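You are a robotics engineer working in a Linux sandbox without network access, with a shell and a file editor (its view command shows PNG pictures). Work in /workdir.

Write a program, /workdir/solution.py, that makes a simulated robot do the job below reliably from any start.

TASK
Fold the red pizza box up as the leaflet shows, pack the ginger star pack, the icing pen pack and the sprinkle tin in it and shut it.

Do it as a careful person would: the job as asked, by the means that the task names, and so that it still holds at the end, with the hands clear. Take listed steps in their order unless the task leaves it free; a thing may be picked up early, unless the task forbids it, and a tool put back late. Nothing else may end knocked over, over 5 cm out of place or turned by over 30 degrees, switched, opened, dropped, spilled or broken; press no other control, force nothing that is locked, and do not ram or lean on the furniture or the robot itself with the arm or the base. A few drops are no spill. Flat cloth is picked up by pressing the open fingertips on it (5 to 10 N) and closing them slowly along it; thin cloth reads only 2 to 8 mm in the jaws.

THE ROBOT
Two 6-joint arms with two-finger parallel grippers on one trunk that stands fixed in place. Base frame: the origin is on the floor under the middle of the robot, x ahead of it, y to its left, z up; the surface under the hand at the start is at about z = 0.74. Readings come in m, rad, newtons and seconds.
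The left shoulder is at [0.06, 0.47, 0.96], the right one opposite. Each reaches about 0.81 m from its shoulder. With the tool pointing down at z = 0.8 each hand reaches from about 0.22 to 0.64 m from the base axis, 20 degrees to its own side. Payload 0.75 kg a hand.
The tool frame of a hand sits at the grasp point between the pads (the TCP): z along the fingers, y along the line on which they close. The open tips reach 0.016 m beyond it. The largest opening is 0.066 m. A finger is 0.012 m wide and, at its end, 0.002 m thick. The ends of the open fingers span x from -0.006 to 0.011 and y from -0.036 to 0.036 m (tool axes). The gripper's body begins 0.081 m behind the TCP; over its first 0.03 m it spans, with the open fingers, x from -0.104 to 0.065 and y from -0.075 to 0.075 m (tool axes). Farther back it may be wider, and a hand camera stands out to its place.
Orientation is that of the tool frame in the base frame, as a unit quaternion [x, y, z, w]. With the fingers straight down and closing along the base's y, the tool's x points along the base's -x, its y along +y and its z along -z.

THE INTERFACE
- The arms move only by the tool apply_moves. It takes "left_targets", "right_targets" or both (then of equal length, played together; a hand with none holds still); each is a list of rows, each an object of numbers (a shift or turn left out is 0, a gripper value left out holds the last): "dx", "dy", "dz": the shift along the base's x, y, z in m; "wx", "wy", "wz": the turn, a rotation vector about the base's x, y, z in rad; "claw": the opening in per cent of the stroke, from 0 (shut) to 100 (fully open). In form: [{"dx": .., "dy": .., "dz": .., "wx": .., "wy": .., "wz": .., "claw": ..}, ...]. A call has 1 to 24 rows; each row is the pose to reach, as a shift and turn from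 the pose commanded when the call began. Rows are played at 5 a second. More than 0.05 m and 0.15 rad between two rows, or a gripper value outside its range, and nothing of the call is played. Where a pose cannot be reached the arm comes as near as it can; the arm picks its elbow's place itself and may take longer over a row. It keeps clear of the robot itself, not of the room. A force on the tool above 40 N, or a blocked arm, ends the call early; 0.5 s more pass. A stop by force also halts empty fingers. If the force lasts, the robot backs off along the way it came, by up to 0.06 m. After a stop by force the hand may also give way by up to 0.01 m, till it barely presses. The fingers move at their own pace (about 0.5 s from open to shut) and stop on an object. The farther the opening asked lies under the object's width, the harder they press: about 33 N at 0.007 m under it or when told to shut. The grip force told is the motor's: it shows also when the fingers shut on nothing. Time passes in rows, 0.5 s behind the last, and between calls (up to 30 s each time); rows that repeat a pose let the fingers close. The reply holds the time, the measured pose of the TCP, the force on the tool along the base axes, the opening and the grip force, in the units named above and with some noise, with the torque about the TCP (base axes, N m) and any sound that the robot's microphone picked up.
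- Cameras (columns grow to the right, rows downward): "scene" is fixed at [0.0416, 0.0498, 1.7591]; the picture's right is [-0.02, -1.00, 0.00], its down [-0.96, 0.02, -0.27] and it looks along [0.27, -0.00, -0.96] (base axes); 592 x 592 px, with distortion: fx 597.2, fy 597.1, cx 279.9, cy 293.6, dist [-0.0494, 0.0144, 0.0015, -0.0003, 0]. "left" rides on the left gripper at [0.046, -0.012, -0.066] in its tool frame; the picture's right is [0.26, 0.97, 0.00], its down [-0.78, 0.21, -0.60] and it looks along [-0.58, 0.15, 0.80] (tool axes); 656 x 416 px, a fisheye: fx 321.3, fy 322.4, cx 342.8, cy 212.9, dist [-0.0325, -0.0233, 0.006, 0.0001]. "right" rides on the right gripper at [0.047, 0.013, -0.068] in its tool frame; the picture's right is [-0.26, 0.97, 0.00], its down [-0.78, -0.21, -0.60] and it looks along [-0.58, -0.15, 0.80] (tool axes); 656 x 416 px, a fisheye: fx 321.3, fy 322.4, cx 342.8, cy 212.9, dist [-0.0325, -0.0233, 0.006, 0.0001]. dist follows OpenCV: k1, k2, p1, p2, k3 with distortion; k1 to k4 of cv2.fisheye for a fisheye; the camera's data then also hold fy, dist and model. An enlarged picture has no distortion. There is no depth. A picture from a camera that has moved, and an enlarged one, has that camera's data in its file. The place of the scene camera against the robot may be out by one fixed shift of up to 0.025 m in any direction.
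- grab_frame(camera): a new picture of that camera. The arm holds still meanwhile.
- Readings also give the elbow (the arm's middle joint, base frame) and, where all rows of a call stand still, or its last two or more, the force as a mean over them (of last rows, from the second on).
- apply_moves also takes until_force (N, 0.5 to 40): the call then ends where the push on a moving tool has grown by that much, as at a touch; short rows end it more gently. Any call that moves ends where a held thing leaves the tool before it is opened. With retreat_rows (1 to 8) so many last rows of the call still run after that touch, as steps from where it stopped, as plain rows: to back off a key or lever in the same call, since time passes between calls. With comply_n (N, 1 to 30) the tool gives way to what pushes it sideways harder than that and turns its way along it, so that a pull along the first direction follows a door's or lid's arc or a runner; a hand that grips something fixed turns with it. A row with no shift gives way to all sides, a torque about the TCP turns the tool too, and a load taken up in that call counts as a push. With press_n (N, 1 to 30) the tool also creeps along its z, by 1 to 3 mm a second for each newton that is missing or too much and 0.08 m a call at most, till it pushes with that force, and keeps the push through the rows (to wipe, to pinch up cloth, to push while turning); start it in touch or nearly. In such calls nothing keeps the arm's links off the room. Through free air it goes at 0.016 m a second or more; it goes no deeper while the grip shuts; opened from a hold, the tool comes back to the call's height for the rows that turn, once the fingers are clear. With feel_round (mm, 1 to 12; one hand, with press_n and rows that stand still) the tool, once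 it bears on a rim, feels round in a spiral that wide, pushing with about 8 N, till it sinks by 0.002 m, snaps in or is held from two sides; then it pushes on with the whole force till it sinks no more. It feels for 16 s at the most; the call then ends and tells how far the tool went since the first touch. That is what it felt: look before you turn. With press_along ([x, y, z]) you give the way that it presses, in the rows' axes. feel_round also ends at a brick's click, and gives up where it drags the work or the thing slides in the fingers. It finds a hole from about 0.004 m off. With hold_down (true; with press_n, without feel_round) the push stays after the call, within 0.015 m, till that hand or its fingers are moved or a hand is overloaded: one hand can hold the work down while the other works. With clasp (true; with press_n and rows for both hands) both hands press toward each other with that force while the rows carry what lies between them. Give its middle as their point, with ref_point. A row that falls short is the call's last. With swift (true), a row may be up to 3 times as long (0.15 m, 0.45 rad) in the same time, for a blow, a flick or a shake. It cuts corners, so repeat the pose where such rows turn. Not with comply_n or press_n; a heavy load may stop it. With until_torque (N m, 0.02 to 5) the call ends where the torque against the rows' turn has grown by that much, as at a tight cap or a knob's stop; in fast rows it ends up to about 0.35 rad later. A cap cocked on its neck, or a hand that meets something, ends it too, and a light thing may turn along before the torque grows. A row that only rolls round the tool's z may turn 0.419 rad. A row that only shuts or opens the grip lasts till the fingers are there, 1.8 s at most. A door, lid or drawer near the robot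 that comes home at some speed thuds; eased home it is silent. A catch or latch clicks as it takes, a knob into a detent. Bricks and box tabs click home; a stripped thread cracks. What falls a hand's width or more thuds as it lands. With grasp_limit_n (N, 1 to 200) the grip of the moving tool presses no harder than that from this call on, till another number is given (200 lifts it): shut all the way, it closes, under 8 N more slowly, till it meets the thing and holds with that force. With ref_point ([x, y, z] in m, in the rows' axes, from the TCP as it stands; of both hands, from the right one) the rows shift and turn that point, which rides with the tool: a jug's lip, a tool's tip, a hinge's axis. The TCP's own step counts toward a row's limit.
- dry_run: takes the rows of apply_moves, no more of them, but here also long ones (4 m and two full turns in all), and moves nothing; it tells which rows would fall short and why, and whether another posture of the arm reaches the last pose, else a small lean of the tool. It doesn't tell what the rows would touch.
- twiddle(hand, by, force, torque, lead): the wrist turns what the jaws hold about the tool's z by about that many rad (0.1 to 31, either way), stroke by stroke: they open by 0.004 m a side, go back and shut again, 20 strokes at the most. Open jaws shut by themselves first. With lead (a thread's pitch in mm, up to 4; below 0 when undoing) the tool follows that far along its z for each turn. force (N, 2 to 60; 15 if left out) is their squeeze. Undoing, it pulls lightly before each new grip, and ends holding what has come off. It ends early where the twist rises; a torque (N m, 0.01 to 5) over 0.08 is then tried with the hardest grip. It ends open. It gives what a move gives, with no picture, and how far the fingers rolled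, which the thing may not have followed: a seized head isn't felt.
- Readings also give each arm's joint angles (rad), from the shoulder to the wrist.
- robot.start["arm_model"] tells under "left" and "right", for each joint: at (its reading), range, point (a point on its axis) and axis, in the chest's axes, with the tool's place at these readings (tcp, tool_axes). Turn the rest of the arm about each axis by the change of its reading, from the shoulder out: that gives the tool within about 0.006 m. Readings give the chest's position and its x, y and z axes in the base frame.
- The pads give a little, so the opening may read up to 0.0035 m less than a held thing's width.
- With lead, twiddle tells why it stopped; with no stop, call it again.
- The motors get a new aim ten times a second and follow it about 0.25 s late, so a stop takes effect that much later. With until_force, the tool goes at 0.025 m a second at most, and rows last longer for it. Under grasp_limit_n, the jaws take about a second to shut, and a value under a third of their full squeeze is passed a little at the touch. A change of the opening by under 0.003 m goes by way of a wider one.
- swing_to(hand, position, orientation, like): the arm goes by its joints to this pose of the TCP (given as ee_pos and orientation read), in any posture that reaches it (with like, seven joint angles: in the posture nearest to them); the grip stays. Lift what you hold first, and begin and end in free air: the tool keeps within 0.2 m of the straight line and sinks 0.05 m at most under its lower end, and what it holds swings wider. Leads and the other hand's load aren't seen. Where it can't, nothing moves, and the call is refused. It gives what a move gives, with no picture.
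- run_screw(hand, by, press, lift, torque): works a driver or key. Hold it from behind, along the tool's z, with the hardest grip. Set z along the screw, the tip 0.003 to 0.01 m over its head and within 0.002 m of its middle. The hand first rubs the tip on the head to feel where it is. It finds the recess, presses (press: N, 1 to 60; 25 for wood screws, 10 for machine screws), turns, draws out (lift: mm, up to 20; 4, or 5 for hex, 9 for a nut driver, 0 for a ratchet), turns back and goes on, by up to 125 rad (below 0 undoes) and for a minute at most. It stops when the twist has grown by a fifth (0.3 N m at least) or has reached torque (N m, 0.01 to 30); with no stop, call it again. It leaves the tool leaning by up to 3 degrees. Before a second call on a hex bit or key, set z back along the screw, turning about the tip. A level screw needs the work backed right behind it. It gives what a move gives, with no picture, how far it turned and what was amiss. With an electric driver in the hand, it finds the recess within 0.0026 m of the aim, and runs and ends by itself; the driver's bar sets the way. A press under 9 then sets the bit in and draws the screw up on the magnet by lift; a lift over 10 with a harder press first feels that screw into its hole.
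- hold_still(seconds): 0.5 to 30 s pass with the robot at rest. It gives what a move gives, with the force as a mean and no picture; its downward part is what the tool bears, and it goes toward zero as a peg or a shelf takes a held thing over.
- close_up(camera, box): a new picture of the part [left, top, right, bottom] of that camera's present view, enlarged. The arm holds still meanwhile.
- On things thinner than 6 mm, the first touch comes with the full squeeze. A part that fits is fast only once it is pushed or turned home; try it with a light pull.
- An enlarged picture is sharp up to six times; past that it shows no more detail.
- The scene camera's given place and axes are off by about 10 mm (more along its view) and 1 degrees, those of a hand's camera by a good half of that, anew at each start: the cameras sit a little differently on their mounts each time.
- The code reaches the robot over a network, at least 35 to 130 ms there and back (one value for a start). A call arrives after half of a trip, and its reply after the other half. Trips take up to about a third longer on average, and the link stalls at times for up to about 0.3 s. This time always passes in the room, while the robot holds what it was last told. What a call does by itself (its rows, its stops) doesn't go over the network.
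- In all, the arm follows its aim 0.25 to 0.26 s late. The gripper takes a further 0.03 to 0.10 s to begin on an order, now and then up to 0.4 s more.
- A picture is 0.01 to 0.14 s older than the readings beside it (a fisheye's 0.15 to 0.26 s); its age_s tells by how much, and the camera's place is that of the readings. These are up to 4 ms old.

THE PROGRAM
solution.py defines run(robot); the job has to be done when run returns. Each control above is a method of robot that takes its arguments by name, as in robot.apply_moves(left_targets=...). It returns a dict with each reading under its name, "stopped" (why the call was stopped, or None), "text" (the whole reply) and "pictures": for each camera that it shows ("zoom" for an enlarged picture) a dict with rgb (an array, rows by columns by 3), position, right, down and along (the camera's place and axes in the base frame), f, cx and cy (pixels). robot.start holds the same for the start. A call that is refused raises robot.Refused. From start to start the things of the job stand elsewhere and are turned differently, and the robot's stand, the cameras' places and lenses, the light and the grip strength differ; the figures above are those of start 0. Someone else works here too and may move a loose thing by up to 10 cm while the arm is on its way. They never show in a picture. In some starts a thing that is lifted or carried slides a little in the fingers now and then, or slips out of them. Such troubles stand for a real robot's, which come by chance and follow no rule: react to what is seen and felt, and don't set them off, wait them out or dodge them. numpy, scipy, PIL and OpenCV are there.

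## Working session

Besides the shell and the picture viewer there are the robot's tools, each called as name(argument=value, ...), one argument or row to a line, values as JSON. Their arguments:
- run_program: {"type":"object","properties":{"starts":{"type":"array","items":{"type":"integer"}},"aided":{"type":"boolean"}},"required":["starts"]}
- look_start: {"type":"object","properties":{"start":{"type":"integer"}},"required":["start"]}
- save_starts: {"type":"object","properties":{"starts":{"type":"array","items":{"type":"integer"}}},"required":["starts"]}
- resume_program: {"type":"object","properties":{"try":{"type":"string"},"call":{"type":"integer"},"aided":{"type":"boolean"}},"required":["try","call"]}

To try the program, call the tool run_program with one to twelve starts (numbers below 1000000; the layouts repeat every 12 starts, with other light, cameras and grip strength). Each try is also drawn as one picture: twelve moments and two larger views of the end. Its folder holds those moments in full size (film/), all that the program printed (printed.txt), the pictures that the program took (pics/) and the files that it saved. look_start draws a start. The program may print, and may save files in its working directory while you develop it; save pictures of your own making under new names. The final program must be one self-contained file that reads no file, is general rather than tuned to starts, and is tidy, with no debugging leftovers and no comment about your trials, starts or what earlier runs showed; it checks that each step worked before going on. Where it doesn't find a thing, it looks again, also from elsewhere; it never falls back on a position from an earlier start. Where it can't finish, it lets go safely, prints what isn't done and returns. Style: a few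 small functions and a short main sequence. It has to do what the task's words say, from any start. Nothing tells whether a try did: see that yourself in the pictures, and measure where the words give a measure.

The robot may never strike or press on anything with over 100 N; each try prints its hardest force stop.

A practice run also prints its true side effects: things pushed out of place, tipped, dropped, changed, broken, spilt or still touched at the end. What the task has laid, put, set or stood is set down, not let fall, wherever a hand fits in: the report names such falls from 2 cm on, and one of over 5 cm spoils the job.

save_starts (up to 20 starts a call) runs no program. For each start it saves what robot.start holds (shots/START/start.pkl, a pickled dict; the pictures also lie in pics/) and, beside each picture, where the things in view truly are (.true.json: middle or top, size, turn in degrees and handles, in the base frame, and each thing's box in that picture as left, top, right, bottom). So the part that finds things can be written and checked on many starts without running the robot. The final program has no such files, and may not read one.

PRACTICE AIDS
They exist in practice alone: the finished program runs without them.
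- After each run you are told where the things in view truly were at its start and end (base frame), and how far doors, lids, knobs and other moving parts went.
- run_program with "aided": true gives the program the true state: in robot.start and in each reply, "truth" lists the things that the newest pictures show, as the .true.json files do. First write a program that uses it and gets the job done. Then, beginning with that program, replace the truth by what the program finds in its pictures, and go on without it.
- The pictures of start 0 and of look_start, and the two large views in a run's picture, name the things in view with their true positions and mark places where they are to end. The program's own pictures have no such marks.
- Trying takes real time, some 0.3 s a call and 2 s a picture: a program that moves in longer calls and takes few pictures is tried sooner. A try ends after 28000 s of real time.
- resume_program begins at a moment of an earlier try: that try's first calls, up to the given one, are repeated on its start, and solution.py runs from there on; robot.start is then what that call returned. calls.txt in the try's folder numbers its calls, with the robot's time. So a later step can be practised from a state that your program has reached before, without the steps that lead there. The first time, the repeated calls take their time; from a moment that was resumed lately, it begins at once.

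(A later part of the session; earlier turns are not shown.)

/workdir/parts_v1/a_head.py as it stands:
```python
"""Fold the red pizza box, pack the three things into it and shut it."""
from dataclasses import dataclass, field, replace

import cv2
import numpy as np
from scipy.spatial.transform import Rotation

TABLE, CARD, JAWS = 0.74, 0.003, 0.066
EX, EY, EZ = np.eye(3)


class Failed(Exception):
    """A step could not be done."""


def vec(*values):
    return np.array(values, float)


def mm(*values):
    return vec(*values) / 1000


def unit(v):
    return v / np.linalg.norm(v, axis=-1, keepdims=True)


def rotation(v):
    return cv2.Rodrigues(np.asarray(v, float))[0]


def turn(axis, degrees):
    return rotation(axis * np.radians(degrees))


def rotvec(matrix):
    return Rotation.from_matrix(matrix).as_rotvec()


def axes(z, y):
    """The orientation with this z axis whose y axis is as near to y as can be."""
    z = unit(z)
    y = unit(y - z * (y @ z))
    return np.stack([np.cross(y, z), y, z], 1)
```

```bash
cd /workdir; ls; cat mk.sh; wc -l parts/*.py solution.py; awk 'length>120 {print FILENAME": "FNR": "length}' parts/*.py
```

```text
__pycache__
last.sh
mk.sh
mont.py
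parts
parts_v1
parts_v2
parts_v3
parts_v4
parts_v5
parts_v6
parts_v7
parts_v8
parts_v9
pics
runs
shots
solution.py
src
start0
tmp
#!/bin/bash
# ./mk.sh            final program (NOTE/SEEN lines stripped)
# ./mk.sh log        the same with logging;  ./mk.sh exp.py  with logging and another main
cd /workdir
if [ -z "$1" ]; then cat parts/[a-z]_*.py | grep -v 'NOTE(\|SEEN(' > solution.py
elif [ "$1" = log ]; then (cat parts/[a-z]_*.py src/dbg.py; echo 'run=spied(run)') > solution.py
else (cat parts/[a-z]_*.py src/dbg.py "$1"; echo 'run=spied(run)') > solution.py; fi
    49 parts/a_head.py
   316 parts/b_arm.py
   119 parts/c_box.py
   200 parts/d_see.py
   120 parts/e_calibrate.py
    70 parts/e_table.py
   120 parts/f_fold.py
   316 parts/g_pair.py
    38 parts/h_place.py
   197 parts/i_things.py
   205 parts/j_bench.py
    18 parts/z_run.py
  1740 solution.py
  3508 total
parts/b_arm.py: 9: 121
parts/b_arm.py: 10: 128
parts/b_arm.py: 155: 124
parts/b_arm.py: 256: 122
parts/d_see.py: 162: 126
parts/f_fold.py: 17: 122
parts/f_fold.py: 81: 123
parts/f_fold.py: 83: 132
parts/f_fold.py: 106: 123
parts/g_pair.py: 45: 126
parts/g_pair.py: 59: 124
parts/g_pair.py: 125: 126
parts/g_pair.py: 183: 122
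parts/g_pair.py: 209: 129
parts/g_pair.py: 309: 125
parts/g_pair.py: 311: 125
parts/h_place.py: 28: 125
parts/i_things.py: 9: 123
parts/i_things.py: 39: 121
parts/i_things.py: 82: 136
parts/i_things.py: 155: 127
parts/i_things.py: 190: 122
parts/i_things.py: 192: 138
parts/j_bench.py: 77: 122
parts/j_bench.py: 110: 125
parts/j_bench.py: 122: 124
```

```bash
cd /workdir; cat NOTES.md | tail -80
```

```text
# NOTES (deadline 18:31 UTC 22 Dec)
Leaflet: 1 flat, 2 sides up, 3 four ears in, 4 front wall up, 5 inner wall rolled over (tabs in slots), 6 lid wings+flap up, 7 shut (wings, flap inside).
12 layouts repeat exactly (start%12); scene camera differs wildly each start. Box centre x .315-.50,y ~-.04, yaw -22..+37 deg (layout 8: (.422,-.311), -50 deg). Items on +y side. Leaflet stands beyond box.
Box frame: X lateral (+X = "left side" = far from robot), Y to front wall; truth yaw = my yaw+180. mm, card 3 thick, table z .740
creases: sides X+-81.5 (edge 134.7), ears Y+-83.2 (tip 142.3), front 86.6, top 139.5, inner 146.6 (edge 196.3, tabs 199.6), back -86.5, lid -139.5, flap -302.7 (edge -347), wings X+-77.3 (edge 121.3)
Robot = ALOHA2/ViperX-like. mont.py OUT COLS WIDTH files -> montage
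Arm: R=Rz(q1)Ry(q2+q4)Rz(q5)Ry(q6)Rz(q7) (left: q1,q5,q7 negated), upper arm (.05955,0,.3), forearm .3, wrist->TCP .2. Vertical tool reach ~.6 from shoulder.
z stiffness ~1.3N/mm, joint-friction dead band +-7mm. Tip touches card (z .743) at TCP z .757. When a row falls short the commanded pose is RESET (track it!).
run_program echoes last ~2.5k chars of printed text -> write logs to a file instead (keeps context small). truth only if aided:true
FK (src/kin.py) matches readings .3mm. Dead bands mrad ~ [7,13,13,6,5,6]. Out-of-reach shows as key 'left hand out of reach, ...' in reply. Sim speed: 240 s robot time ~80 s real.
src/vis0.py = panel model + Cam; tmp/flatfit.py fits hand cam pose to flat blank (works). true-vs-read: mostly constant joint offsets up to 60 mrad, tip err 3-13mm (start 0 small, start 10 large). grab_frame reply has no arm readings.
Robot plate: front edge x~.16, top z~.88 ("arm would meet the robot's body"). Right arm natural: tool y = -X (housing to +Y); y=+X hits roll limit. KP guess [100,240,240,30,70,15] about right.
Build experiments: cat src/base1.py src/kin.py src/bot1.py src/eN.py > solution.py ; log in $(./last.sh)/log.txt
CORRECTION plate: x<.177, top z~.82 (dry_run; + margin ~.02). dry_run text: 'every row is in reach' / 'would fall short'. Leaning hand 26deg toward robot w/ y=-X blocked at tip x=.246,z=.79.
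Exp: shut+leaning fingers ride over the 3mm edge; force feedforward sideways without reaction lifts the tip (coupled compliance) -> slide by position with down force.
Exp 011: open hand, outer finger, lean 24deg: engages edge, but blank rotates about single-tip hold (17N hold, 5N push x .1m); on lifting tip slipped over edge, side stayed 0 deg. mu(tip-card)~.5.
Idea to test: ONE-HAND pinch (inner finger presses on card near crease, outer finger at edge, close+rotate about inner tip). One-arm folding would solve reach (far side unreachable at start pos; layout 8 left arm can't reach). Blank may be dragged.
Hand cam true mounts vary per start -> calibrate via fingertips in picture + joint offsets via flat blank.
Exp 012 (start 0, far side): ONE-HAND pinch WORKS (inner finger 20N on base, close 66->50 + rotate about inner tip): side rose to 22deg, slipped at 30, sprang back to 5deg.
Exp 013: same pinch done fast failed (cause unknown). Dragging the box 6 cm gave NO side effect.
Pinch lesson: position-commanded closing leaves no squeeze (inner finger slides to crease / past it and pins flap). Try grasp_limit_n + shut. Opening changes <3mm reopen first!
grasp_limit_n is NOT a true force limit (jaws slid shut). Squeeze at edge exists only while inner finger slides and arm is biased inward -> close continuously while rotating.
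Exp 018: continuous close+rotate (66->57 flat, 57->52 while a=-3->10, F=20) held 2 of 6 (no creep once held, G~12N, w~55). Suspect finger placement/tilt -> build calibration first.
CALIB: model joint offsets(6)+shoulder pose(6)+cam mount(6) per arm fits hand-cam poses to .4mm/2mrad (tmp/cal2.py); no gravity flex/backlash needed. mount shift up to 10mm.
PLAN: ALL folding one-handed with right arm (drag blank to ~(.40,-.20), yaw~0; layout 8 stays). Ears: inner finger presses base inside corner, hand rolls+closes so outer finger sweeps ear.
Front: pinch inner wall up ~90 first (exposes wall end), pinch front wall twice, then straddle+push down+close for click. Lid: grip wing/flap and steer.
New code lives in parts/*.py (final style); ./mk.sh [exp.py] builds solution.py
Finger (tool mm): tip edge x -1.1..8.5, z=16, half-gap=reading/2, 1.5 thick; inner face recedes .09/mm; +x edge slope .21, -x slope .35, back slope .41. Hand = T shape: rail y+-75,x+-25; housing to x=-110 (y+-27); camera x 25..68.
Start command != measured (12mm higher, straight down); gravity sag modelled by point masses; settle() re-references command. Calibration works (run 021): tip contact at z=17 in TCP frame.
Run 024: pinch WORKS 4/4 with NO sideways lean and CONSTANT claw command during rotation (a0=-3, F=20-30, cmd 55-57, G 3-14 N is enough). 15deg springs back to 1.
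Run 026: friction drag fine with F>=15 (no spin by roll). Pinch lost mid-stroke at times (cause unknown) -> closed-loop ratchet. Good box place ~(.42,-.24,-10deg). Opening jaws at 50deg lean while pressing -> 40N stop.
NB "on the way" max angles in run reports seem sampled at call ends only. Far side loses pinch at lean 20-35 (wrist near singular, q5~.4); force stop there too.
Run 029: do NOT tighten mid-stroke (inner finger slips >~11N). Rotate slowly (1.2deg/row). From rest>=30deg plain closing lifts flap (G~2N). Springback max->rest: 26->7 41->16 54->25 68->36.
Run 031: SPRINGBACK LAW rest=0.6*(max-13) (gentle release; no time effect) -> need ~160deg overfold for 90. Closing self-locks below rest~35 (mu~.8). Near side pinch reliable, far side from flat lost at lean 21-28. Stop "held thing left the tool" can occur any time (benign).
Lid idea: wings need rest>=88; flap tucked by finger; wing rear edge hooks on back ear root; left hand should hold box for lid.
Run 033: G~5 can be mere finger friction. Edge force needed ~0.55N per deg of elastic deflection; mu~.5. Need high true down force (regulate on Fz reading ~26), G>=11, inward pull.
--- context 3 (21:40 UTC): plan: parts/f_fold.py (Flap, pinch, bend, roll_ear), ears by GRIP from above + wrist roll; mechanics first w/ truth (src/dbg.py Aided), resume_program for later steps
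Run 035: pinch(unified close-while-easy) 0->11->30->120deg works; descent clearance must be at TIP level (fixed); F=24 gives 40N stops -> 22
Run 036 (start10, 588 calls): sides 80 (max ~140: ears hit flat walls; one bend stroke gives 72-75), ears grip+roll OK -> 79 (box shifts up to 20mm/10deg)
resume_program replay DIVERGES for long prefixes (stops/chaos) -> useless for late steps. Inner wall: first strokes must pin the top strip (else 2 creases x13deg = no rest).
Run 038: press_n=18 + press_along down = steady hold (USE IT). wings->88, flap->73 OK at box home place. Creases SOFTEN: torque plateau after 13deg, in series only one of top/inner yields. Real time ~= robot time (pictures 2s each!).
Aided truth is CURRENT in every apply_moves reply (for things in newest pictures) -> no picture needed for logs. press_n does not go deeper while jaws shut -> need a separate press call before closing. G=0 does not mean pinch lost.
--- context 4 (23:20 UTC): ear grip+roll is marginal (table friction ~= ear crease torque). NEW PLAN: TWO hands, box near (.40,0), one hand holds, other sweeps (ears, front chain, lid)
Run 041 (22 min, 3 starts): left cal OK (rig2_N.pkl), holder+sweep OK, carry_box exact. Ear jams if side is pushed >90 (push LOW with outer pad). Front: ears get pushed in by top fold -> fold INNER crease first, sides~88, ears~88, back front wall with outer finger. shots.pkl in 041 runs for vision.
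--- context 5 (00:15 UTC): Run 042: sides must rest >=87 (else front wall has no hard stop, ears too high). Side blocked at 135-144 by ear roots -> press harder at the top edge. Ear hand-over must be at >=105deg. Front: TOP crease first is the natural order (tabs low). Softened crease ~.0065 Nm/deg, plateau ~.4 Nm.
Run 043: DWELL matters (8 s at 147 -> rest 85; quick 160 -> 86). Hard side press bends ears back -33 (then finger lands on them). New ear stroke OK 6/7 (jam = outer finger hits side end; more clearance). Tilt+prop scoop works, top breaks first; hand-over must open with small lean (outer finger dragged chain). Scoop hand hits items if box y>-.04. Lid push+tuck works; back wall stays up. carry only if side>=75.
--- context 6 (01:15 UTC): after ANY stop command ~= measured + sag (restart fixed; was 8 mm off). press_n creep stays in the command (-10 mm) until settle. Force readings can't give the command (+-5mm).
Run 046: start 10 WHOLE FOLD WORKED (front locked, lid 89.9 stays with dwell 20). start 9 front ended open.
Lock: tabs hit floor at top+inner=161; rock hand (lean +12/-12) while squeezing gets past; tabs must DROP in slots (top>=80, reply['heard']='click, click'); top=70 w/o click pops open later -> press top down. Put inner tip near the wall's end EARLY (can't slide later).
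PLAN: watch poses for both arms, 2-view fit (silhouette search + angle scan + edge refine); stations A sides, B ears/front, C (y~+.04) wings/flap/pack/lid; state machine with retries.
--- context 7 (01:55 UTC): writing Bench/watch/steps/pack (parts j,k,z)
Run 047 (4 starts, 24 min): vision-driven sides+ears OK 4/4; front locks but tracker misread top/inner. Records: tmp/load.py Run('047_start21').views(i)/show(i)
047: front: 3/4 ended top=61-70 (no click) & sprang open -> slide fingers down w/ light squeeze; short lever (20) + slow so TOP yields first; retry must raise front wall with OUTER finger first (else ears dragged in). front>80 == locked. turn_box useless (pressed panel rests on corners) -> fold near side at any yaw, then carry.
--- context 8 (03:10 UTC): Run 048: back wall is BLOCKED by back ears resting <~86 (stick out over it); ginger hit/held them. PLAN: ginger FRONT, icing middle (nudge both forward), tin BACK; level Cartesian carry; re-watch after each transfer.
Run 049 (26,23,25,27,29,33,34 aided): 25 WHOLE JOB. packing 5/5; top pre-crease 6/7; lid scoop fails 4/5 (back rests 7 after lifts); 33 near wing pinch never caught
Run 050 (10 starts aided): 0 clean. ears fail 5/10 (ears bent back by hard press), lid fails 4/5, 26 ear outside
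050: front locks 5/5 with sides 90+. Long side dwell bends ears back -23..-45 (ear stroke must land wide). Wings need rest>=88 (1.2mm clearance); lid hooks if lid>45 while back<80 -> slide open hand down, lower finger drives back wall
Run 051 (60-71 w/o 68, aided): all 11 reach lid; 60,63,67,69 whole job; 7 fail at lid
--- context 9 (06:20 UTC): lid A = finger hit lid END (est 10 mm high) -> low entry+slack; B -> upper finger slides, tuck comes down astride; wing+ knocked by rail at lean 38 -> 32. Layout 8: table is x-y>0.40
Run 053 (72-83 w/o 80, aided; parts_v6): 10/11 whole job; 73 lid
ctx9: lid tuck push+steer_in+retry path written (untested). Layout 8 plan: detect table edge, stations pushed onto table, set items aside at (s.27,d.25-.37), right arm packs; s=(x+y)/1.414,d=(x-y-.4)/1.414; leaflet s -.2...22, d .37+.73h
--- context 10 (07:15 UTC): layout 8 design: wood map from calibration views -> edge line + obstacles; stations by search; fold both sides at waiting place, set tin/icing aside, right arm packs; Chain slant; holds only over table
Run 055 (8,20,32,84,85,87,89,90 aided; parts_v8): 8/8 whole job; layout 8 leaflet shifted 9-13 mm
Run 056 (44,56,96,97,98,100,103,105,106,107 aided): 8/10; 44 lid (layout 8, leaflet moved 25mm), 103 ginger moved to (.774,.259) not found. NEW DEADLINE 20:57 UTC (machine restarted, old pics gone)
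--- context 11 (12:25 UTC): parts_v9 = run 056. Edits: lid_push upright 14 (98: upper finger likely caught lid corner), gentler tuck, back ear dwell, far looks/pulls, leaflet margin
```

```bash
cd /workdir; cp -r parts parts_v10; cat parts/a_head.py parts/b_arm.py
```

```text
"""Fold the red pizza box, pack the three things into it and shut it."""
import re
from contextlib import suppress
from dataclasses import dataclass, field, replace
from itertools import cycle, islice, product

import cv2
import numpy as np
from scipy.spatial.transform import Rotation

TABLE, CARD, JAWS = 0.74, 0.003, 0.066
EX, EY, EZ = np.eye(3)
NOWHERE = np.zeros((0, 3))


class Failed(Exception):
    """A step could not be done."""


def vec(*values):
    return np.array(values, float)


def mm(*values):
    return vec(*values) / 1000


def unit(v):
    return v / np.linalg.norm(v, axis=-1, keepdims=True)


def rotation(v):
    return cv2.Rodrigues(np.asarray(v, float))[0]


def turn(axis, degrees):
    return rotation(axis * np.radians(degrees))


def rotvec(matrix):
    return Rotation.from_matrix(matrix).as_rotvec()


def axes(z, y):
    """The orientation with this z axis whose y axis is as near to y as can be."""
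    z = unit(z)
    y = unit(y - z * (y @ z))
    return np.stack([np.cross(y, z), y, z], 1)


# ---------------------------------------------------------------- the arms

UPPER_ARM, FOREARM, HAND = vec(0.05955, 0, 0.3), 0.3, 0.2
JOINT_LOW, JOINT_HIGH = vec(-2.0, -1.2, 0.5, -2.4, 0.2, -3.0), vec(2.0, 1.17, 2.8, 2.4, 2.1, 3.0)
JOINT_SLACK = vec(5.3, 11, 8.5, 3, 3, 4.7) / 1000
JOINT_STIFFNESS = vec(100, 240, 240, 30, 70, 15)
TIP, GAZE = mm(3.7, 0, 17), vec(-0.4, 0, 0.92)
BODY = np.array([[(-25, -78, -111), (25, 78, -81)], [(-110, -27, -130), (25, 27, -81)], [(25, -35, -111), (68, 35, -60)],
                 [(-35, -35, -240), (35, 35, -111)], [(-25, -27, -81), (25, 27, -50)], [(-13, -15, -50), (16, 15, -18)]]) / 1000
CORNERS = np.mgrid[:2, :2, :2].reshape(3, -1).T
LATTICE = np.mgrid[:4, :4, :4].reshape(3, -1).T / 3


def forward(q):
    """TCP, tool axes and joint axes (points, directions), from the shoulder."""
    base = rotation(EZ * q[0])
    elbow = base @ rotation(EY * q[1]) @ UPPER_ARM
    fore = base @ rotation(EY * (q[1] + q[2]))
    wrist = elbow + FOREARM * fore[:, 2]
    rolled = fore @ rotation(EZ * q[3])
    tool = rolled @ rotation(EY * q[4]) @ rotation(EZ * q[5])
    points = np.array([EZ * 0, EZ * 0, elbow, wrist, wrist, wrist])
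    directions = np.array([EZ, base[:, 1], base[:, 1], fore[:, 2], rolled[:, 1], tool[:, 2]])
    return wrist + HAND * tool[:, 2], tool, points, directions


def inverse(tcp, tool):
    """Joint angles for a TCP pose given from the shoulder, or None."""
    wrist, upper = tcp - HAND * tool[:, 2], np.linalg.norm(UPPER_ARM)
    cosine = (wrist @ wrist - upper ** 2 - FOREARM ** 2) / (2 * upper * FOREARM)
    if abs(cosine) >= 1:
        return None
    bend, crook = np.arccos(cosine), np.arctan2(UPPER_ARM[0], UPPER_ARM[2])
    swing = np.arctan2(wrist[1], wrist[0])
    lift = np.arctan2(np.hypot(*wrist[:2]), wrist[2]) - np.arctan2(FOREARM * np.sin(bend), upper + FOREARM * cosine)
    rest = (rotation(EZ * swing) @ rotation(EY * (lift + bend))).T @ tool
    return vec(swing, lift - crook, bend + crook, np.arctan2(rest[1, 2], rest[0, 2]),
               np.arccos(np.clip(rest[2, 2], -1, 1)), np.arctan2(rest[2, 1], -rest[2, 0]))


@dataclass
class Aim:
    """A pose of the hand: `point` is the fingertip on the tool's +y or -y side (finger = 1, -1)
    or the middle between the tips (0), and `push` is the force to exert there."""
    point: np.ndarray
    tool: np.ndarray
    gap: float = JAWS
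    finger: int = 0
    push: np.ndarray = field(default_factory=lambda: np.zeros(3))
    squeeze: float = 0.0
    rows: int = 1

    def tip(self, finger=0):
        return self.point + self.tool[:, 1] * (finger - self.finger) * self.gap / 2

    def blocks(self):
        """The hand without its fingertips, as blocks along the tool's axes from the middle between the tips."""
        blocks = BODY - TIP
        blocks[-2:, :, 1] += vec(-0.5, 0.5) * self.gap
        return blocks

    def hull(self, spread=CORNERS):
        low, high = self.blocks()[:, :, None].transpose(1, 0, 2, 3)
        return self.tip() + (low + (high - low) * spread).reshape(-1, 3) @ self.tool.T

    def distance(self, points):
        low, high = self.blocks()[:, :, None].transpose(1, 0, 2, 3)
        local = (points - self.tip()) @ self.tool
        return np.maximum(low - local, local - high).max(-1).min(initial=1)

    def shifted(self, by, **changes):
        return replace(self, point=self.point + by, **changes)


def between(start, end):
    """The aims, one a row, that lead from one aim to another. The jaws go in steps of over 3 mm."""
    point, twist = start.tip(end.finger), rotvec(end.tool @ start.tool.T)
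    need = max(np.linalg.norm(end.point - point) / 0.025, np.linalg.norm(twist) / 0.09)
    rows = max(end.rows, int(np.ceil(need + np.linalg.norm(end.push - start.push) / 12)))
    steps = max(int(abs(end.gap - end.squeeze - start.gap + start.squeeze) / 0.0033), 1)
    times = np.arange(1, rows + 1) / rows
    return [Aim(point + (end.point - point) * t, rotation(twist * t) @ start.tool,
                start.gap + (end.gap - start.gap) * jaws, end.finger, start.push + (end.push - start.push) * t,
                start.squeeze + (end.squeeze - start.squeeze) * jaws)
            for t, jaws in zip(times, np.round(times * steps) / steps)]


class Arm:
    """One arm with its camera. `error` holds the joints' offsets and the shifts and turns of
    the shoulder and of the camera's mount."""

    def __init__(self, robot, name):
        self.robot, self.name, self.side = robot, name, 1 if name == "left" else -1
        self.shoulder = vec(0.06, 0.47 * self.side, 0.96)
        self.error, self.mask, self.table = np.zeros(18), None, None
        self.other, self.watching, self.clicks = None, False, 0
        self.reading, picture = robot.start, robot.start["pictures"][name]
        tcp, tool = self.read_pose()
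        self.mount = tool.T @ (picture["position"] - tcp), tool.T @ picture_axes(picture)
        self.restart()

    def read_pose(self):
        return vec(*self.reading[self.name + "_ee_pos"]), \
            Rotation.from_quat(self.reading[self.name + "_orientation"]).as_matrix()

    def read_joints(self):
        tcp, tool = self.read_pose()
        q = inverse(tcp - self.shoulder, tool)
        if q is None:
            q = vec(*self.reading[self.name + "_joint angles"])[[0, 1, 3, 4, 5, 6]]
            q[[0, 3, 5]] *= -self.side
        return q

    def gap(self):
        return self.reading[self.name + "_grip_width"]

    def grip(self):
        return self.reading[self.name + "_gripper_force"]

    def true_pose(self, q, error=None):
        error = self.error if error is None else error
        tcp, tool = forward(q + error[:6])[:2]
        lean = rotation(error[9:12])
        return self.shoulder + error[6:9] + lean @ tcp, lean @ tool

    def camera(self, q, error=None):
        error = self.error if error is None else error
        tcp, tool = self.true_pose(q, error)
        return tcp + tool @ (self.mount[0] + error[12:15]), tool @ rotation(error[15:]) @ self.mount[1]

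    def now(self):
        tcp, tool = self.true_pose(self.read_joints())
        return Aim(tcp + tool @ TIP, tool, min(self.gap(), JAWS))

    def joints(self, aim):
        """The joint readings at which the hand truly is at this aim, or None."""
        back = rotation(-self.error[9:12])
        q = inverse(back @ (aim.tip() - aim.tool @ TIP - self.shoulder - self.error[6:9]), back @ aim.tool)
        return None if q is None else q - self.error[:6]

    def comfort(self, *aims, avoid=NOWHERE, floor=-9):
        """How well the aims keep off the joints' ends, the table, the robot's plate and the points
        to avoid (1 is ample). The reckoning ends once it is below `floor`."""
        worst, last = 1.2, None
        for aim in aims:
            q = self.joints(aim)
            if q is None or last is not None and np.abs(q - last).max() > 2:
                return -9
            worst, last = min(worst, np.min([q - JOINT_LOW, JOINT_HIGH - q]) / 0.3), q
        for aim in aims:
            if worst < floor:
                break
            hull = aim.hull()
            gaps = [np.min(hull[:, 2]) - TABLE, np.maximum(hull[:, 0] - 0.19, hull[:, 2] - 0.84).min(), aim.distance(avoid)]
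            worst = min(worst, min(gaps) / 0.015)
        return worst

    def restart(self):
        """Take the measured pose as the aim, as the robot does after a stop."""
        self.aim, self.q, self.lead = self.now(), self.read_joints(), np.zeros(6)
        self.command = self.command_for(self.aim)

    def command_for(self, aim):
        """The pose to command: ahead of the joints by their friction and their give under weight and push."""
        tcp, _, points, directions = forward(self.q)
        torque = np.cross(directions, aim.point - self.shoulder - points) @ aim.push
        for place, weight, joints in ((points[2], 7.5, 2), (points[3], 5.8, 3), (tcp, 1.4, 6)):
            torque[:joints] += weight * np.cross(directions, place - points)[:joints, 2]
        tcp, tool = forward(self.q + self.lead + torque / JOINT_STIFFNESS)[:2]
        return tcp + self.shoulder, tool

    def advance(self, aim):
        q = self.joints(aim)
        if q is None:
            raise Failed(f"the {self.name} arm cannot reach {aim.point.round(3)}")
        self.lead = np.clip(self.lead + 6 * (q - self.q), -JOINT_SLACK, JOINT_SLACK)
        self.aim, self.q = aim, q
        self.command = self.command_for(aim)

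    def move(self, *aims, press=0, **options):
        """Pass through the aims, pressing down with this force. False if the robot stopped on the way
        for another reason than that something slid from the jaws."""
        if press:
            options.update(press_n=press, press_along=[0, 0, -1])
        path = [step for start, end in zip((self.aim,) + aims, aims) for step in between(start, end)]
        while path:
            rows, (start, start_tool) = [], self.command
            for aim in path[:24]:
                self.advance(aim)
                (tcp, tool), claw = self.command, np.clip(100 * (aim.gap - aim.squeeze) / JAWS, 0, 100)
                values = [*(tcp - start), *rotvec(tool @ start_tool.T), claw]
                rows.append(dict(zip(("dx", "dy", "dz", "wx", "wy", "wz", "claw"), map(float, values))))
            try:
                self.reading = self.robot.apply_moves(**{self.name + "_targets": rows}, **options)
            except self.robot.Refused:
                self.reading = self.robot.hold_still(seconds=0.5)
                self.restart()
                return False
            self.clicks += str(self.reading.get("heard")).count("click")
            slip = re.search(r"row (\d+).*left the tool", self.reading["stopped"] or "")
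            if slip: NOTE(("slip", slip[1], len(rows)))
            if self.reading["stopped"] and not slip:
                self.other.reading = self.reading
                self.other.restart()
            if self.reading["stopped"] or any("out of reach" in key for key in self.reading):
                self.restart()
                if not slip:
                    return False
            path = path[int(slip[1]) if slip else 24:]
            if slip and path:
                path = between(self.aim, path[0]) + path[1:]
        return True

    def settle(self, aim, tolerance=0.001):
        """Go to an aim in free air and trim away what the soft joints leave over. False if something is in the way."""
        trimmed = np.zeros(6)
        for _ in range(5):
            if not self.move(aim):
                return False
            miss, off = np.clip(self.q - self.read_joints(), -0.04, 0.04), np.linalg.norm(self.now().point - aim.tip())
            self.trim(aim, miss)
            trimmed += miss
            if off < tolerance and np.abs(miss).max() < 6 * tolerance:
                break
            self.lead = np.where(np.abs(miss) > 0.001, np.sign(miss) * JOINT_SLACK, self.lead)
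        if off > tolerance + 0.003:
            self.trim(aim, -np.clip(trimmed, -0.06, 0.06))
        return off <= tolerance + 0.003

    def trim(self, aim, miss):
        self.q = self.q - miss
        self.command = self.command_for(aim)

    def insist(self, aim, most):
        """Push harder, up to this force, till the hand has got to the aim."""
        way, force = unit(aim.push), np.linalg.norm(aim.push)
        while self.move(replace(aim, push=way * force, rows=3)):
            lag = (aim.tip() - self.now().point) @ way
            NOTE("insist %.0f" % force)
            if lag < 0.0015 or force >= most:
                return True
            force = min(force + np.clip(1200 * lag, 2, 6), most)
        return False

    def make_room(self, aim):
        """Park the other hand if it watches from too near to this aim."""
        if self.other.watching and self.other.aim.distance(aim.hull(LATTICE)) < 0.1:
            self.other.park()

    def travel(self, aim, height, tolerance=0.001):
        """Go to the aim by the joints, with the whole hand at least at this height on the way."""
        def raised(a):
            lowest = min(a.hull()[:, 2].min(), a.tip(1)[2], a.tip(-1)[2])
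            lifted = a.shifted(EZ * max(height - lowest, 0), push=EZ * 0, rows=1)
            drawn = (lifted.shifted((self.shoulder - a.point) * vec(1, 1, 0) * part) for part in np.arange(0, 0.3, 0.015))
            return next((b for b in drawn if self.joints(b) is not None), lifted)

        self.watching = False
        self.make_room(aim)
        start, end = raised(self.aim), raised(aim)
        first, last = self.joints(start), self.joints(end)
        if first is None or last is None:
            raise Failed(f"the {self.name} arm finds no way to {aim.point.round(3)}")
        count, way = int(np.abs(last - first).max() / 0.15) + 1, [start]
        for t in np.arange(1, count) / count:
            tcp, tool = self.true_pose(first + (last - first) * t)
            way.append(raised(replace(end, point=tcp + tool @ TIP, tool=tool, finger=0)))
        return self.move(*way, end) and self.settle(aim, tolerance)

    def visit(self, aims, height, tolerance):
        """Travel to the first of the aims that is in easy reach."""
        aim = next((aim for aim in aims if self.comfort(aim) > 0.3), None)
        return aim is not None and self.travel(aim, height, tolerance)

    def park(self, height=TABLE + 0.15):
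        aim = Aim(vec(0.3, 0.4 * self.side, 0.98), axes(-EZ, EY))
        if np.linalg.norm(self.aim.tip() - aim.point) > 0.02:
            self.travel(aim, height, 0.05)

    def stances(self, target, leans):
        """Orientations of the tool that lean away from the shoulder by these angles, the least first."""
        out = unit((target - self.shoulder) * vec(1, 1, 0))
        for lean in leans:
            for heading in (0, -45, 45) if lean else (0,):
                pointing = turn(turn(EZ, heading) @ np.cross(out, EZ), lean) @ -EZ
                yield from (axes(pointing, turn(EZ, roll) @ out) for roll in range(0, 360, 45))

    def gaze(self, eye, target, jaws):
        """The aim that has the camera at the eye and the target just beyond the fingertips."""
        tool = axes(target - eye, jaws) @ axes(GAZE, EY).T
        return Aim(eye + tool @ (TIP - self.mount[0]), tool)

    def look(self):
        """A new view. The joints creep at rest, so their angles are taken from the picture's own data."""
        picture = self.robot.grab_frame(camera=self.name)["pictures"][self.name]
        tool = picture_axes(picture) @ self.mount[1].T
        q = inverse(picture["position"] - tool @ self.mount[0] - self.shoulder, tool)
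        return View(picture, self, self.read_joints() if q is None else q)


def choose(*groups, avoid=NOWHERE):
    """The first of the options (arm, aims, ...) that is quite comfortable, or else the best.
    A later group of options counts only if all before it are cramped."""
    best, most = None, -0.5
    for group in groups:
        for option in group if most < 0.4 else ():
            comfort = option[0].comfort(*option[1], avoid=avoid, floor=most)
            if comfort > most + 0.05:
                best, most = option, comfort
            if most >= 0.8:
                break
    NOTE(("c", round(most, 1)))
    if best is None:
        raise Failed("the hands cannot get there")
    return best
```

```bash
cd /workdir; cat parts/c_box.py parts/d_see.py
```

```text
# ---------------------------------------------------------------- the box
# Blank coordinates in mm: x across the box, y toward its front wall, the origin in the middle of its floor.

class Panel:
    """A convex piece of card that turns about a crease of its parent."""

    def __init__(self, parent, corners, pivot=(0, 0), axis=(0, 0)):
        self.parent, self.pivot, self.axis = parent, mm(*pivot, 0), vec(*axis, 0)
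        self.corners = np.array([mm(x, y, 0) for x, y in corners])
        sides = np.roll(self.corners, -1, 0) - self.corners
        outward = unit(np.cross(sides, EZ))
        outward *= np.sign(outward[0] @ (self.corners[0] - self.corners.mean(0)))
        self.planes = np.vstack([EZ, -EZ, outward])
        self.offsets = np.r_[CARD / 2, CARD / 2, (outward * self.corners).sum(1)]
        rim = [(corner + side * (i + 0.5) / count, out) for corner, side, out in zip(self.corners, sides, outward)
               for count in [int(np.linalg.norm(side) / 0.004)] for i in range(count)]
        self.rim, self.rim_normals = np.array(rim).transpose(1, 0, 2)
        self.outline = (self.corners[:, None] + sides[:, None] * np.arange(4)[:, None] / 4).reshape(-1, 3)

    def covers(self, points):
        return (points @ self.planes.T < self.offsets).all(1)

    def mark_cuts(self, panels):
        """Tell the cut rims, which are brown, from the creases, which are red like the faces."""
        self.cut = ~np.any([panel.covers(self.rim + self.rim_normals * 0.0004) for panel in panels], 0)
        self.red = (self.rim_normals @ self.planes.T > 0.999).T @ (self.cut - 0.5) <= 0


def cut_blank():
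    def across(*half):
        return list(half) + [(-x, y) for x, y in half[::-1]]

    panels = {
        "floor": Panel(None, across((81.5, 86.6), (81.5, -86.5))),
        "front": Panel("floor", across((83, 139.5), (83, 94), (81.5, 86.6)), (0, 86.6), (1, 0)),
        "top": Panel("front", across((78.6, 146.6), (79, 139.5)), (0, 139.5), (1, 0)),
        "inner": Panel("top", across((75.2, 196.3), (78.6, 146.6)), (0, 146.6), (1, 0)),
        "back": Panel("floor", across((81.5, -86.5), (81.5, -139.5)), (0, -86.5), (-1, 0)),
        "lid": Panel("back", across((77.3, -139.5), (77.3, -302.7)), (0, -139.5), (-1, 0)),
        "flap": Panel("lid", across((72, -302.7), (60, -347)), (0, -302.7), (-1, 0))}
    for s in (1, -1):
        def own(*corners):
            return [(s * x, y) for x, y in corners]

        side = ("side", s)
        panels[side] = Panel("floor", own((81.5, 83.2), (134.7, 83.2), (134.7, -83.2), (81.5, -83.2)),
                             (81.5 * s, 0), (0, -s))
        for e in (1, -1):
            ear = own((84.3, 83.2 * e), (84.3, 142.3 * e), (122.5, 142.3 * e), (132.8, 122 * e), (132.8, 83.2 * e))
            panels["ear", s, e] = Panel(side, ear, (0, 83.2 * e), (e, 0))
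        wing = own((77.3, -146.5), (85, -148.5), (94.5, -155), (101.5, -162.5), (112, -178.5), (121.3, -195),
                   (121.3, -277.5), (77.3, -296))
        panels["wing", s] = Panel("lid", wing, (77.3 * s, 0), (0, -s))
        panels["tab", s] = Panel("inner", own((27, 196.3), (30, 199.6), (60.7, 199.6), (63.3, 196.3)))
    for panel in panels.values():
        panel.mark_cuts(panels.values())
    return panels


PANELS = cut_blank()


@dataclass
class Box:
    """Where the floor lies (x, y, yaw) and how far each crease is folded (degrees)."""
    pose: np.ndarray
    angles: dict = field(default_factory=dict)

    def frames(self):
        """For each panel, the turn and shift from blank coordinates to the base frame."""
        out = {"floor": (rotation(EZ * self.pose[2]), vec(*self.pose[:2], TABLE + CARD / 2))}
        for name, panel in list(PANELS.items())[1:]:
            spin, shift = out[panel.parent]
            fold = turn(panel.axis, self.angles.get(name, 0))
            out[name] = spin @ fold, shift + spin @ (panel.pivot - fold @ panel.pivot)
        return out

    def bent(self, angles):
        return Box(self.pose, {**self.angles, **angles})

    def corners(self):
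        return np.vstack([PANELS[name].corners @ spin.T + shift for name, (spin, shift) in self.frames().items()])

    def rims(self):
        """Points on the rims of the panels that stand up from the table."""
        points = np.vstack([PANELS[name].rim[::3] @ spin.T + shift for name, (spin, shift) in self.frames().items()])
        return points[points[:, 2] > TABLE + 0.01]

    def way(self, x, y, z=0):
        return rotation(EZ * self.pose[2]) @ vec(x, y, z)

    def at(self, x, y, z=0):
        """The point x, y mm from the floor's middle and z mm over the table."""
        return vec(*self.pose[:2], TABLE) + self.way(x, y, z) / 1000

    def plan(self, points):
        """The blank coordinates (x, y) of points of the base frame."""
        return 1000 * (points[..., :2] - self.pose[:2]) @ rotation(EZ * self.pose[2])[:2, :2]

    def ground(self, point):
        """The height of the table or the box's floor under the point."""
        return TABLE + CARD * (np.abs(self.plan(point)).max() < 85)


def cast(frames, eye, points):
    """For the rays from the eye through the points: the first panel met (-1 for none) and whether on a red face."""
    nearest, which, face = np.full(len(points), np.inf), np.full(len(points), -1), np.zeros(len(points), bool)
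    for index, (name, panel) in enumerate(PANELS.items()):
        spin, shift = frames[name]
        planes = panel.planes @ spin.T
        rate = (points - eye) @ planes.T + 1e-12
        reach = (panel.offsets - planes @ (eye - shift)) / rate
        entries = np.where(rate < 0, reach, -np.inf)
        entry = entries.max(1)
        hit = (entry < np.where(rate > 0, reach, np.inf).min(1)) & (entry > 0) & (entry < nearest)
        nearest[hit], which[hit], face[hit] = entry[hit], index, panel.red[entries.argmax(1)[hit]]
    return which, face


# ---------------------------------------------------------------- seeing

def picture_axes(picture):
    left, _, right = np.linalg.svd(np.array([picture["right"], picture["down"], picture["along"]], float).T)
    return left @ right


def sample(image, pixels):
    flat = pixels.reshape(-1, 1, 2).astype(np.float32)
    parts = [cv2.remap(image, flat[i:i + 30000], None, cv2.INTER_LINEAR) for i in range(0, len(flat), 30000)]
    return np.concatenate(parts).reshape(pixels.shape[:-1] + image.shape[2:])


class View:
    """A picture of a hand's fisheye camera and the joint readings at which it was taken."""

    def __init__(self, picture, arm, q):
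        self.arm, self.q, self.rgb = arm, q, np.asarray(picture["rgb"])
        self.focal, self.centre = vec(picture["f"], picture["fy"]), vec(picture["cx"], picture["cy"])
        self.lens = np.r_[np.asarray(picture["dist"], float)[3::-1], 1]
        smooth = cv2.GaussianBlur(self.rgb.astype(np.float32), (0, 0), 0.7)
        self.redness = smooth @ vec(1, -2, 1).astype(np.float32) / (smooth.sum(-1) + 20)

    def camera(self):
        return self.arm.camera(self.q)

    def project(self, points, camera=None):
        eye, spin = camera or self.camera()
        local = (points - eye) @ spin
        off = np.hypot(local[..., 0], local[..., 1]) + 1e-9
        angle = np.minimum(np.arctan2(off, local[..., 2]), 1.5)
        return self.centre + self.focal * local[..., :2] * (angle * np.polyval(self.lens, angle ** 2) / off)[..., None]

    def sees(self, pixels):
        return sample(self.arm.mask, pixels) > 0.99

    def normals(self, points, along, outward, camera=None):
        """Pixels of edge points, their outward normals in the picture, and pixels per metre outward."""
        pixels = self.project(points, camera)
        tangent = self.project(points + along * 1e-4, camera) - pixels + 1e-12
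        normals = unit(tangent @ np.array([[0, 1], [-1, 0]]))
        scale = ((self.project(points + outward * 1e-4, camera) - pixels) * normals).sum(1) / 1e-4
        return pixels, normals * np.where(scale < 0, -1, 1)[:, None], np.abs(scale) + 1e-6


def find_steps(image, pixels, normals, reach):
    """Where the image drops most steeply along each normal, and by how much."""
    offsets = np.arange(-reach - 1.5, reach + 1.6, 0.5)
    profile = sample(image, pixels[:, None] + normals[:, None] * offsets[:, None])
    drop = profile[:, :-4] - profile[:, 4:]
    best, each = drop[:, 1:-1].argmax(1) + 1, np.arange(len(pixels))
    before, peak, after = (drop[each, best + k] for k in (-1, 0, 1))
    shift = np.clip((after - before) / (2 * np.maximum(2 * peak - before - after, 1e-6)), -1, 1)
    return pixels + normals * (offsets[best + 2] + shift / 2)[:, None], peak


class Edges:
    """The rims of the box that a view should show as red against not red, and where it does show them."""

    def __init__(self, view, box, reach):
        self.view, self.pieces = view, []
        frames, eye = box.frames(), view.camera()[0]
        local, owner, points, along, outward = [], [], [], [], []
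        for index, (name, panel) in enumerate(PANELS.items()):
            spin, shift = frames[name]
            local.append(panel.rim + EZ * np.sign(spin[:, 2] @ (eye - spin @ panel.rim[0] - shift)) * CARD / 2)
            owner.append(np.full(len(panel.rim), index))
            points.append(local[-1] @ spin.T + shift)
            outward.append(panel.rim_normals @ spin.T)
            along.append(np.cross(outward[-1], spin[:, 2]))
        local, owner, points, along, outward = map(np.concatenate, (local, owner, points, along, outward))
        pixels, normals, scale = view.normals(points, along, outward)
        step = outward * (2 / scale)[:, None]
        which, face = cast(frames, eye, points - step)
        shown = (which == owner) & face & ~cast(frames, eye, points + step)[1] & view.sees(pixels)
        found, drop = find_steps(view.redness, pixels, normals, reach)
        good = shown & (drop > 0.05) & view.sees(found)
        self.expected = np.bincount(owner[shown], minlength=len(PANELS))
        self.local, self.owner, self.found, self.normals = local[good], owner[good], found[good], normals[good]

    def misses(self, frames, camera):
        """How many pixels each rim point lies from the edge found for it."""
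        spins, shifts = (np.array(part)[self.owner] for part in zip(*frames.values()))
        points = np.einsum("nij,nj->ni", spins, self.local) + shifts
        return ((self.view.project(points, camera) - self.found) * self.normals).sum(1)


def fit(misses, x, expected, spread, noise):
    """Least squares that gives little weight to misses far beyond the noise, with a prior on x."""
    for _ in range(5):
        now = misses(x)
        slopes = np.array([misses(x + step) - now for step in np.diag(spread * 1e-3)]) * 1e3
        weighted = slopes / (noise ** 2 + now ** 2)
        x = x - spread * np.linalg.solve(weighted @ slopes.T + np.eye(len(x)), weighted @ now + (x - expected) / spread)
    return x



class Match:
    """How well a state of the box explains the red and the thin cut edges in a view."""

    def __init__(self, view):
        self.view, self.camera = view, view.camera()
        self.red = cv2.pyrDown(np.clip(view.redness / 0.06 - 2, -1, 1) * view.arm.mask)
        dips = cv2.morphologyEx(view.redness, cv2.MORPH_BLACKHAT, np.ones((7, 7)))
        self.lines = cv2.GaussianBlur(np.clip(dips / 0.12 - 0.3, 0, 1), (0, 0), 1) - 0.15 * (view.redness > 0.2)

    def shape(self, frames, names=PANELS):
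        canvas = np.zeros(self.red.shape, np.uint8)
        outlines = [PANELS[name].outline @ frames[name][0].T + frames[name][1] for name in names]
        pixels = np.round(self.view.project(np.vstack(outlines), self.camera) * 8).astype(np.int32)
        for polygon in np.split(pixels, np.cumsum([len(outline) for outline in outlines[:-1]])):
            cv2.fillPoly(canvas, [polygon], 1, shift=4)
        return canvas

    def area(self, frames, heed=1):
        return 4 * np.sum(self.red * self.shape(frames) * heed)

    def cuts(self, frames, names):
        eye, points, owner = self.camera[0], [], []
        for name in names:
            panel, (spin, shift) = PANELS[name], frames[name]
            rim = panel.rim @ spin.T + shift
            facing = (unit(eye - rim) * (panel.rim_normals @ spin.T)).sum(1) > 0.3
            points.append(rim[panel.cut & facing])
            owner += [list(PANELS).index(name)] * len(points[-1])
        points = np.vstack(points + [eye + EZ])
        pixels = self.view.project(points, self.camera)
        shown = (cast(frames, eye, points)[0] == owner + [-2]) & self.view.sees(pixels)
        return 25 * sample(self.lines, pixels)[shown].sum()


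def climb(score, x, steps, halvings):
    """Go uphill along the axes of x in ever shorter steps."""
    best = score(x)
    while halvings >= 0:
        before = best
        for step in np.diag(steps):
            for sign in (1, -1):
                while (value := score(x + sign * step)) > best:
                    x, best = x + sign * step, value
        if best == before:
            steps, halvings = steps / 2, halvings - 1
    return x


def find_place(matches, box, states, moving, reach):
    """Slide the box onto the red, paying no heed to where its moving panels could be."""
    middle, heeds = mm(0, -60, 0), []
    for match in matches:
        swept = sum((match.shape(box.bent(state).frames(), moving) > 0 for state in states if moving), 0 * match.red)
        heeds.append(cv2.dilate(swept, np.ones((9, 9))) == 0)

    def placed(x):
        return Box(x - vec(*(rotation(EZ * x[2]) @ middle)[:2], 0), box.angles)

    def overlap(x):
        frames = placed(x).frames()
        return sum(match.area(frames, heed) for match, heed in zip(matches, heeds))

    return placed(climb(overlap, vec(*box.at(*middle * 1000)[:2], box.pose[2]), reach * vec(1, 1, 4), np.log2(reach / 0.001)))


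def search_box(views, box, loose):
    """Roughly: where the box has slid to and how far the loose creases are folded now."""
    matches, moving, step = [Match(view) for view in views], list(loose), (0, 3, 9, 18)[len(loose)]
    for name, panel in PANELS.items():
        moving += [name] * (panel.parent in moving and name not in moving)
    ranges = [np.arange(-48 if name[0] == "ear" else 0, 100, step) for name in loose]
    states = [dict(zip(loose, angles)) for angles in product(*ranges)]

    def likeness(angles):
        frames = box.bent(dict(zip(loose, angles))).frames()
        return sum(match.area(frames) + match.cuts(frames, moving) for match in matches)

    for reach in (0.016, 0.008):
        box = find_place(matches, box, states[::3], moving, reach)
    for _ in range(2 if len(loose) == 2 else 1):
        best = max((vec(*state.values()) for state in states), key=likeness)
        box = box.bent(dict(zip(loose, climb(likeness, best, np.full(len(loose), step / 2), 1))))
        if len(loose) == 2:
            box = find_place(matches, box, [], [], 0.008)
    return box


def fit_box(views, box):
    """Fit the place and all folded creases to the edges. Also returns the share of the edges that agree."""
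    names, cameras = list(box.angles), [view.camera() for view in views]
    x = first = np.r_[box.pose, list(box.angles.values())]

    def misses(x):
        frames = Box(x[:3], dict(zip(names, x[3:]))).frames()
        return np.concatenate([e.misses(frames, camera) for e, camera in zip(edges, cameras)])

    for reach in (8, 4, 2.5):
        edges = [Edges(view, box, reach) for view in views]
        x = fit(misses, x, first, np.r_[0.004, 0.004, 0.02, np.full(len(names), 2.0)], max(reach / 4, 0.8))
        box = Box(x[:3], dict(zip(names, x[3:])))
    return box, np.sum(np.abs(misses(x)) < 1.5) / (sum(e.expected.sum() for e in edges) + 1)
```

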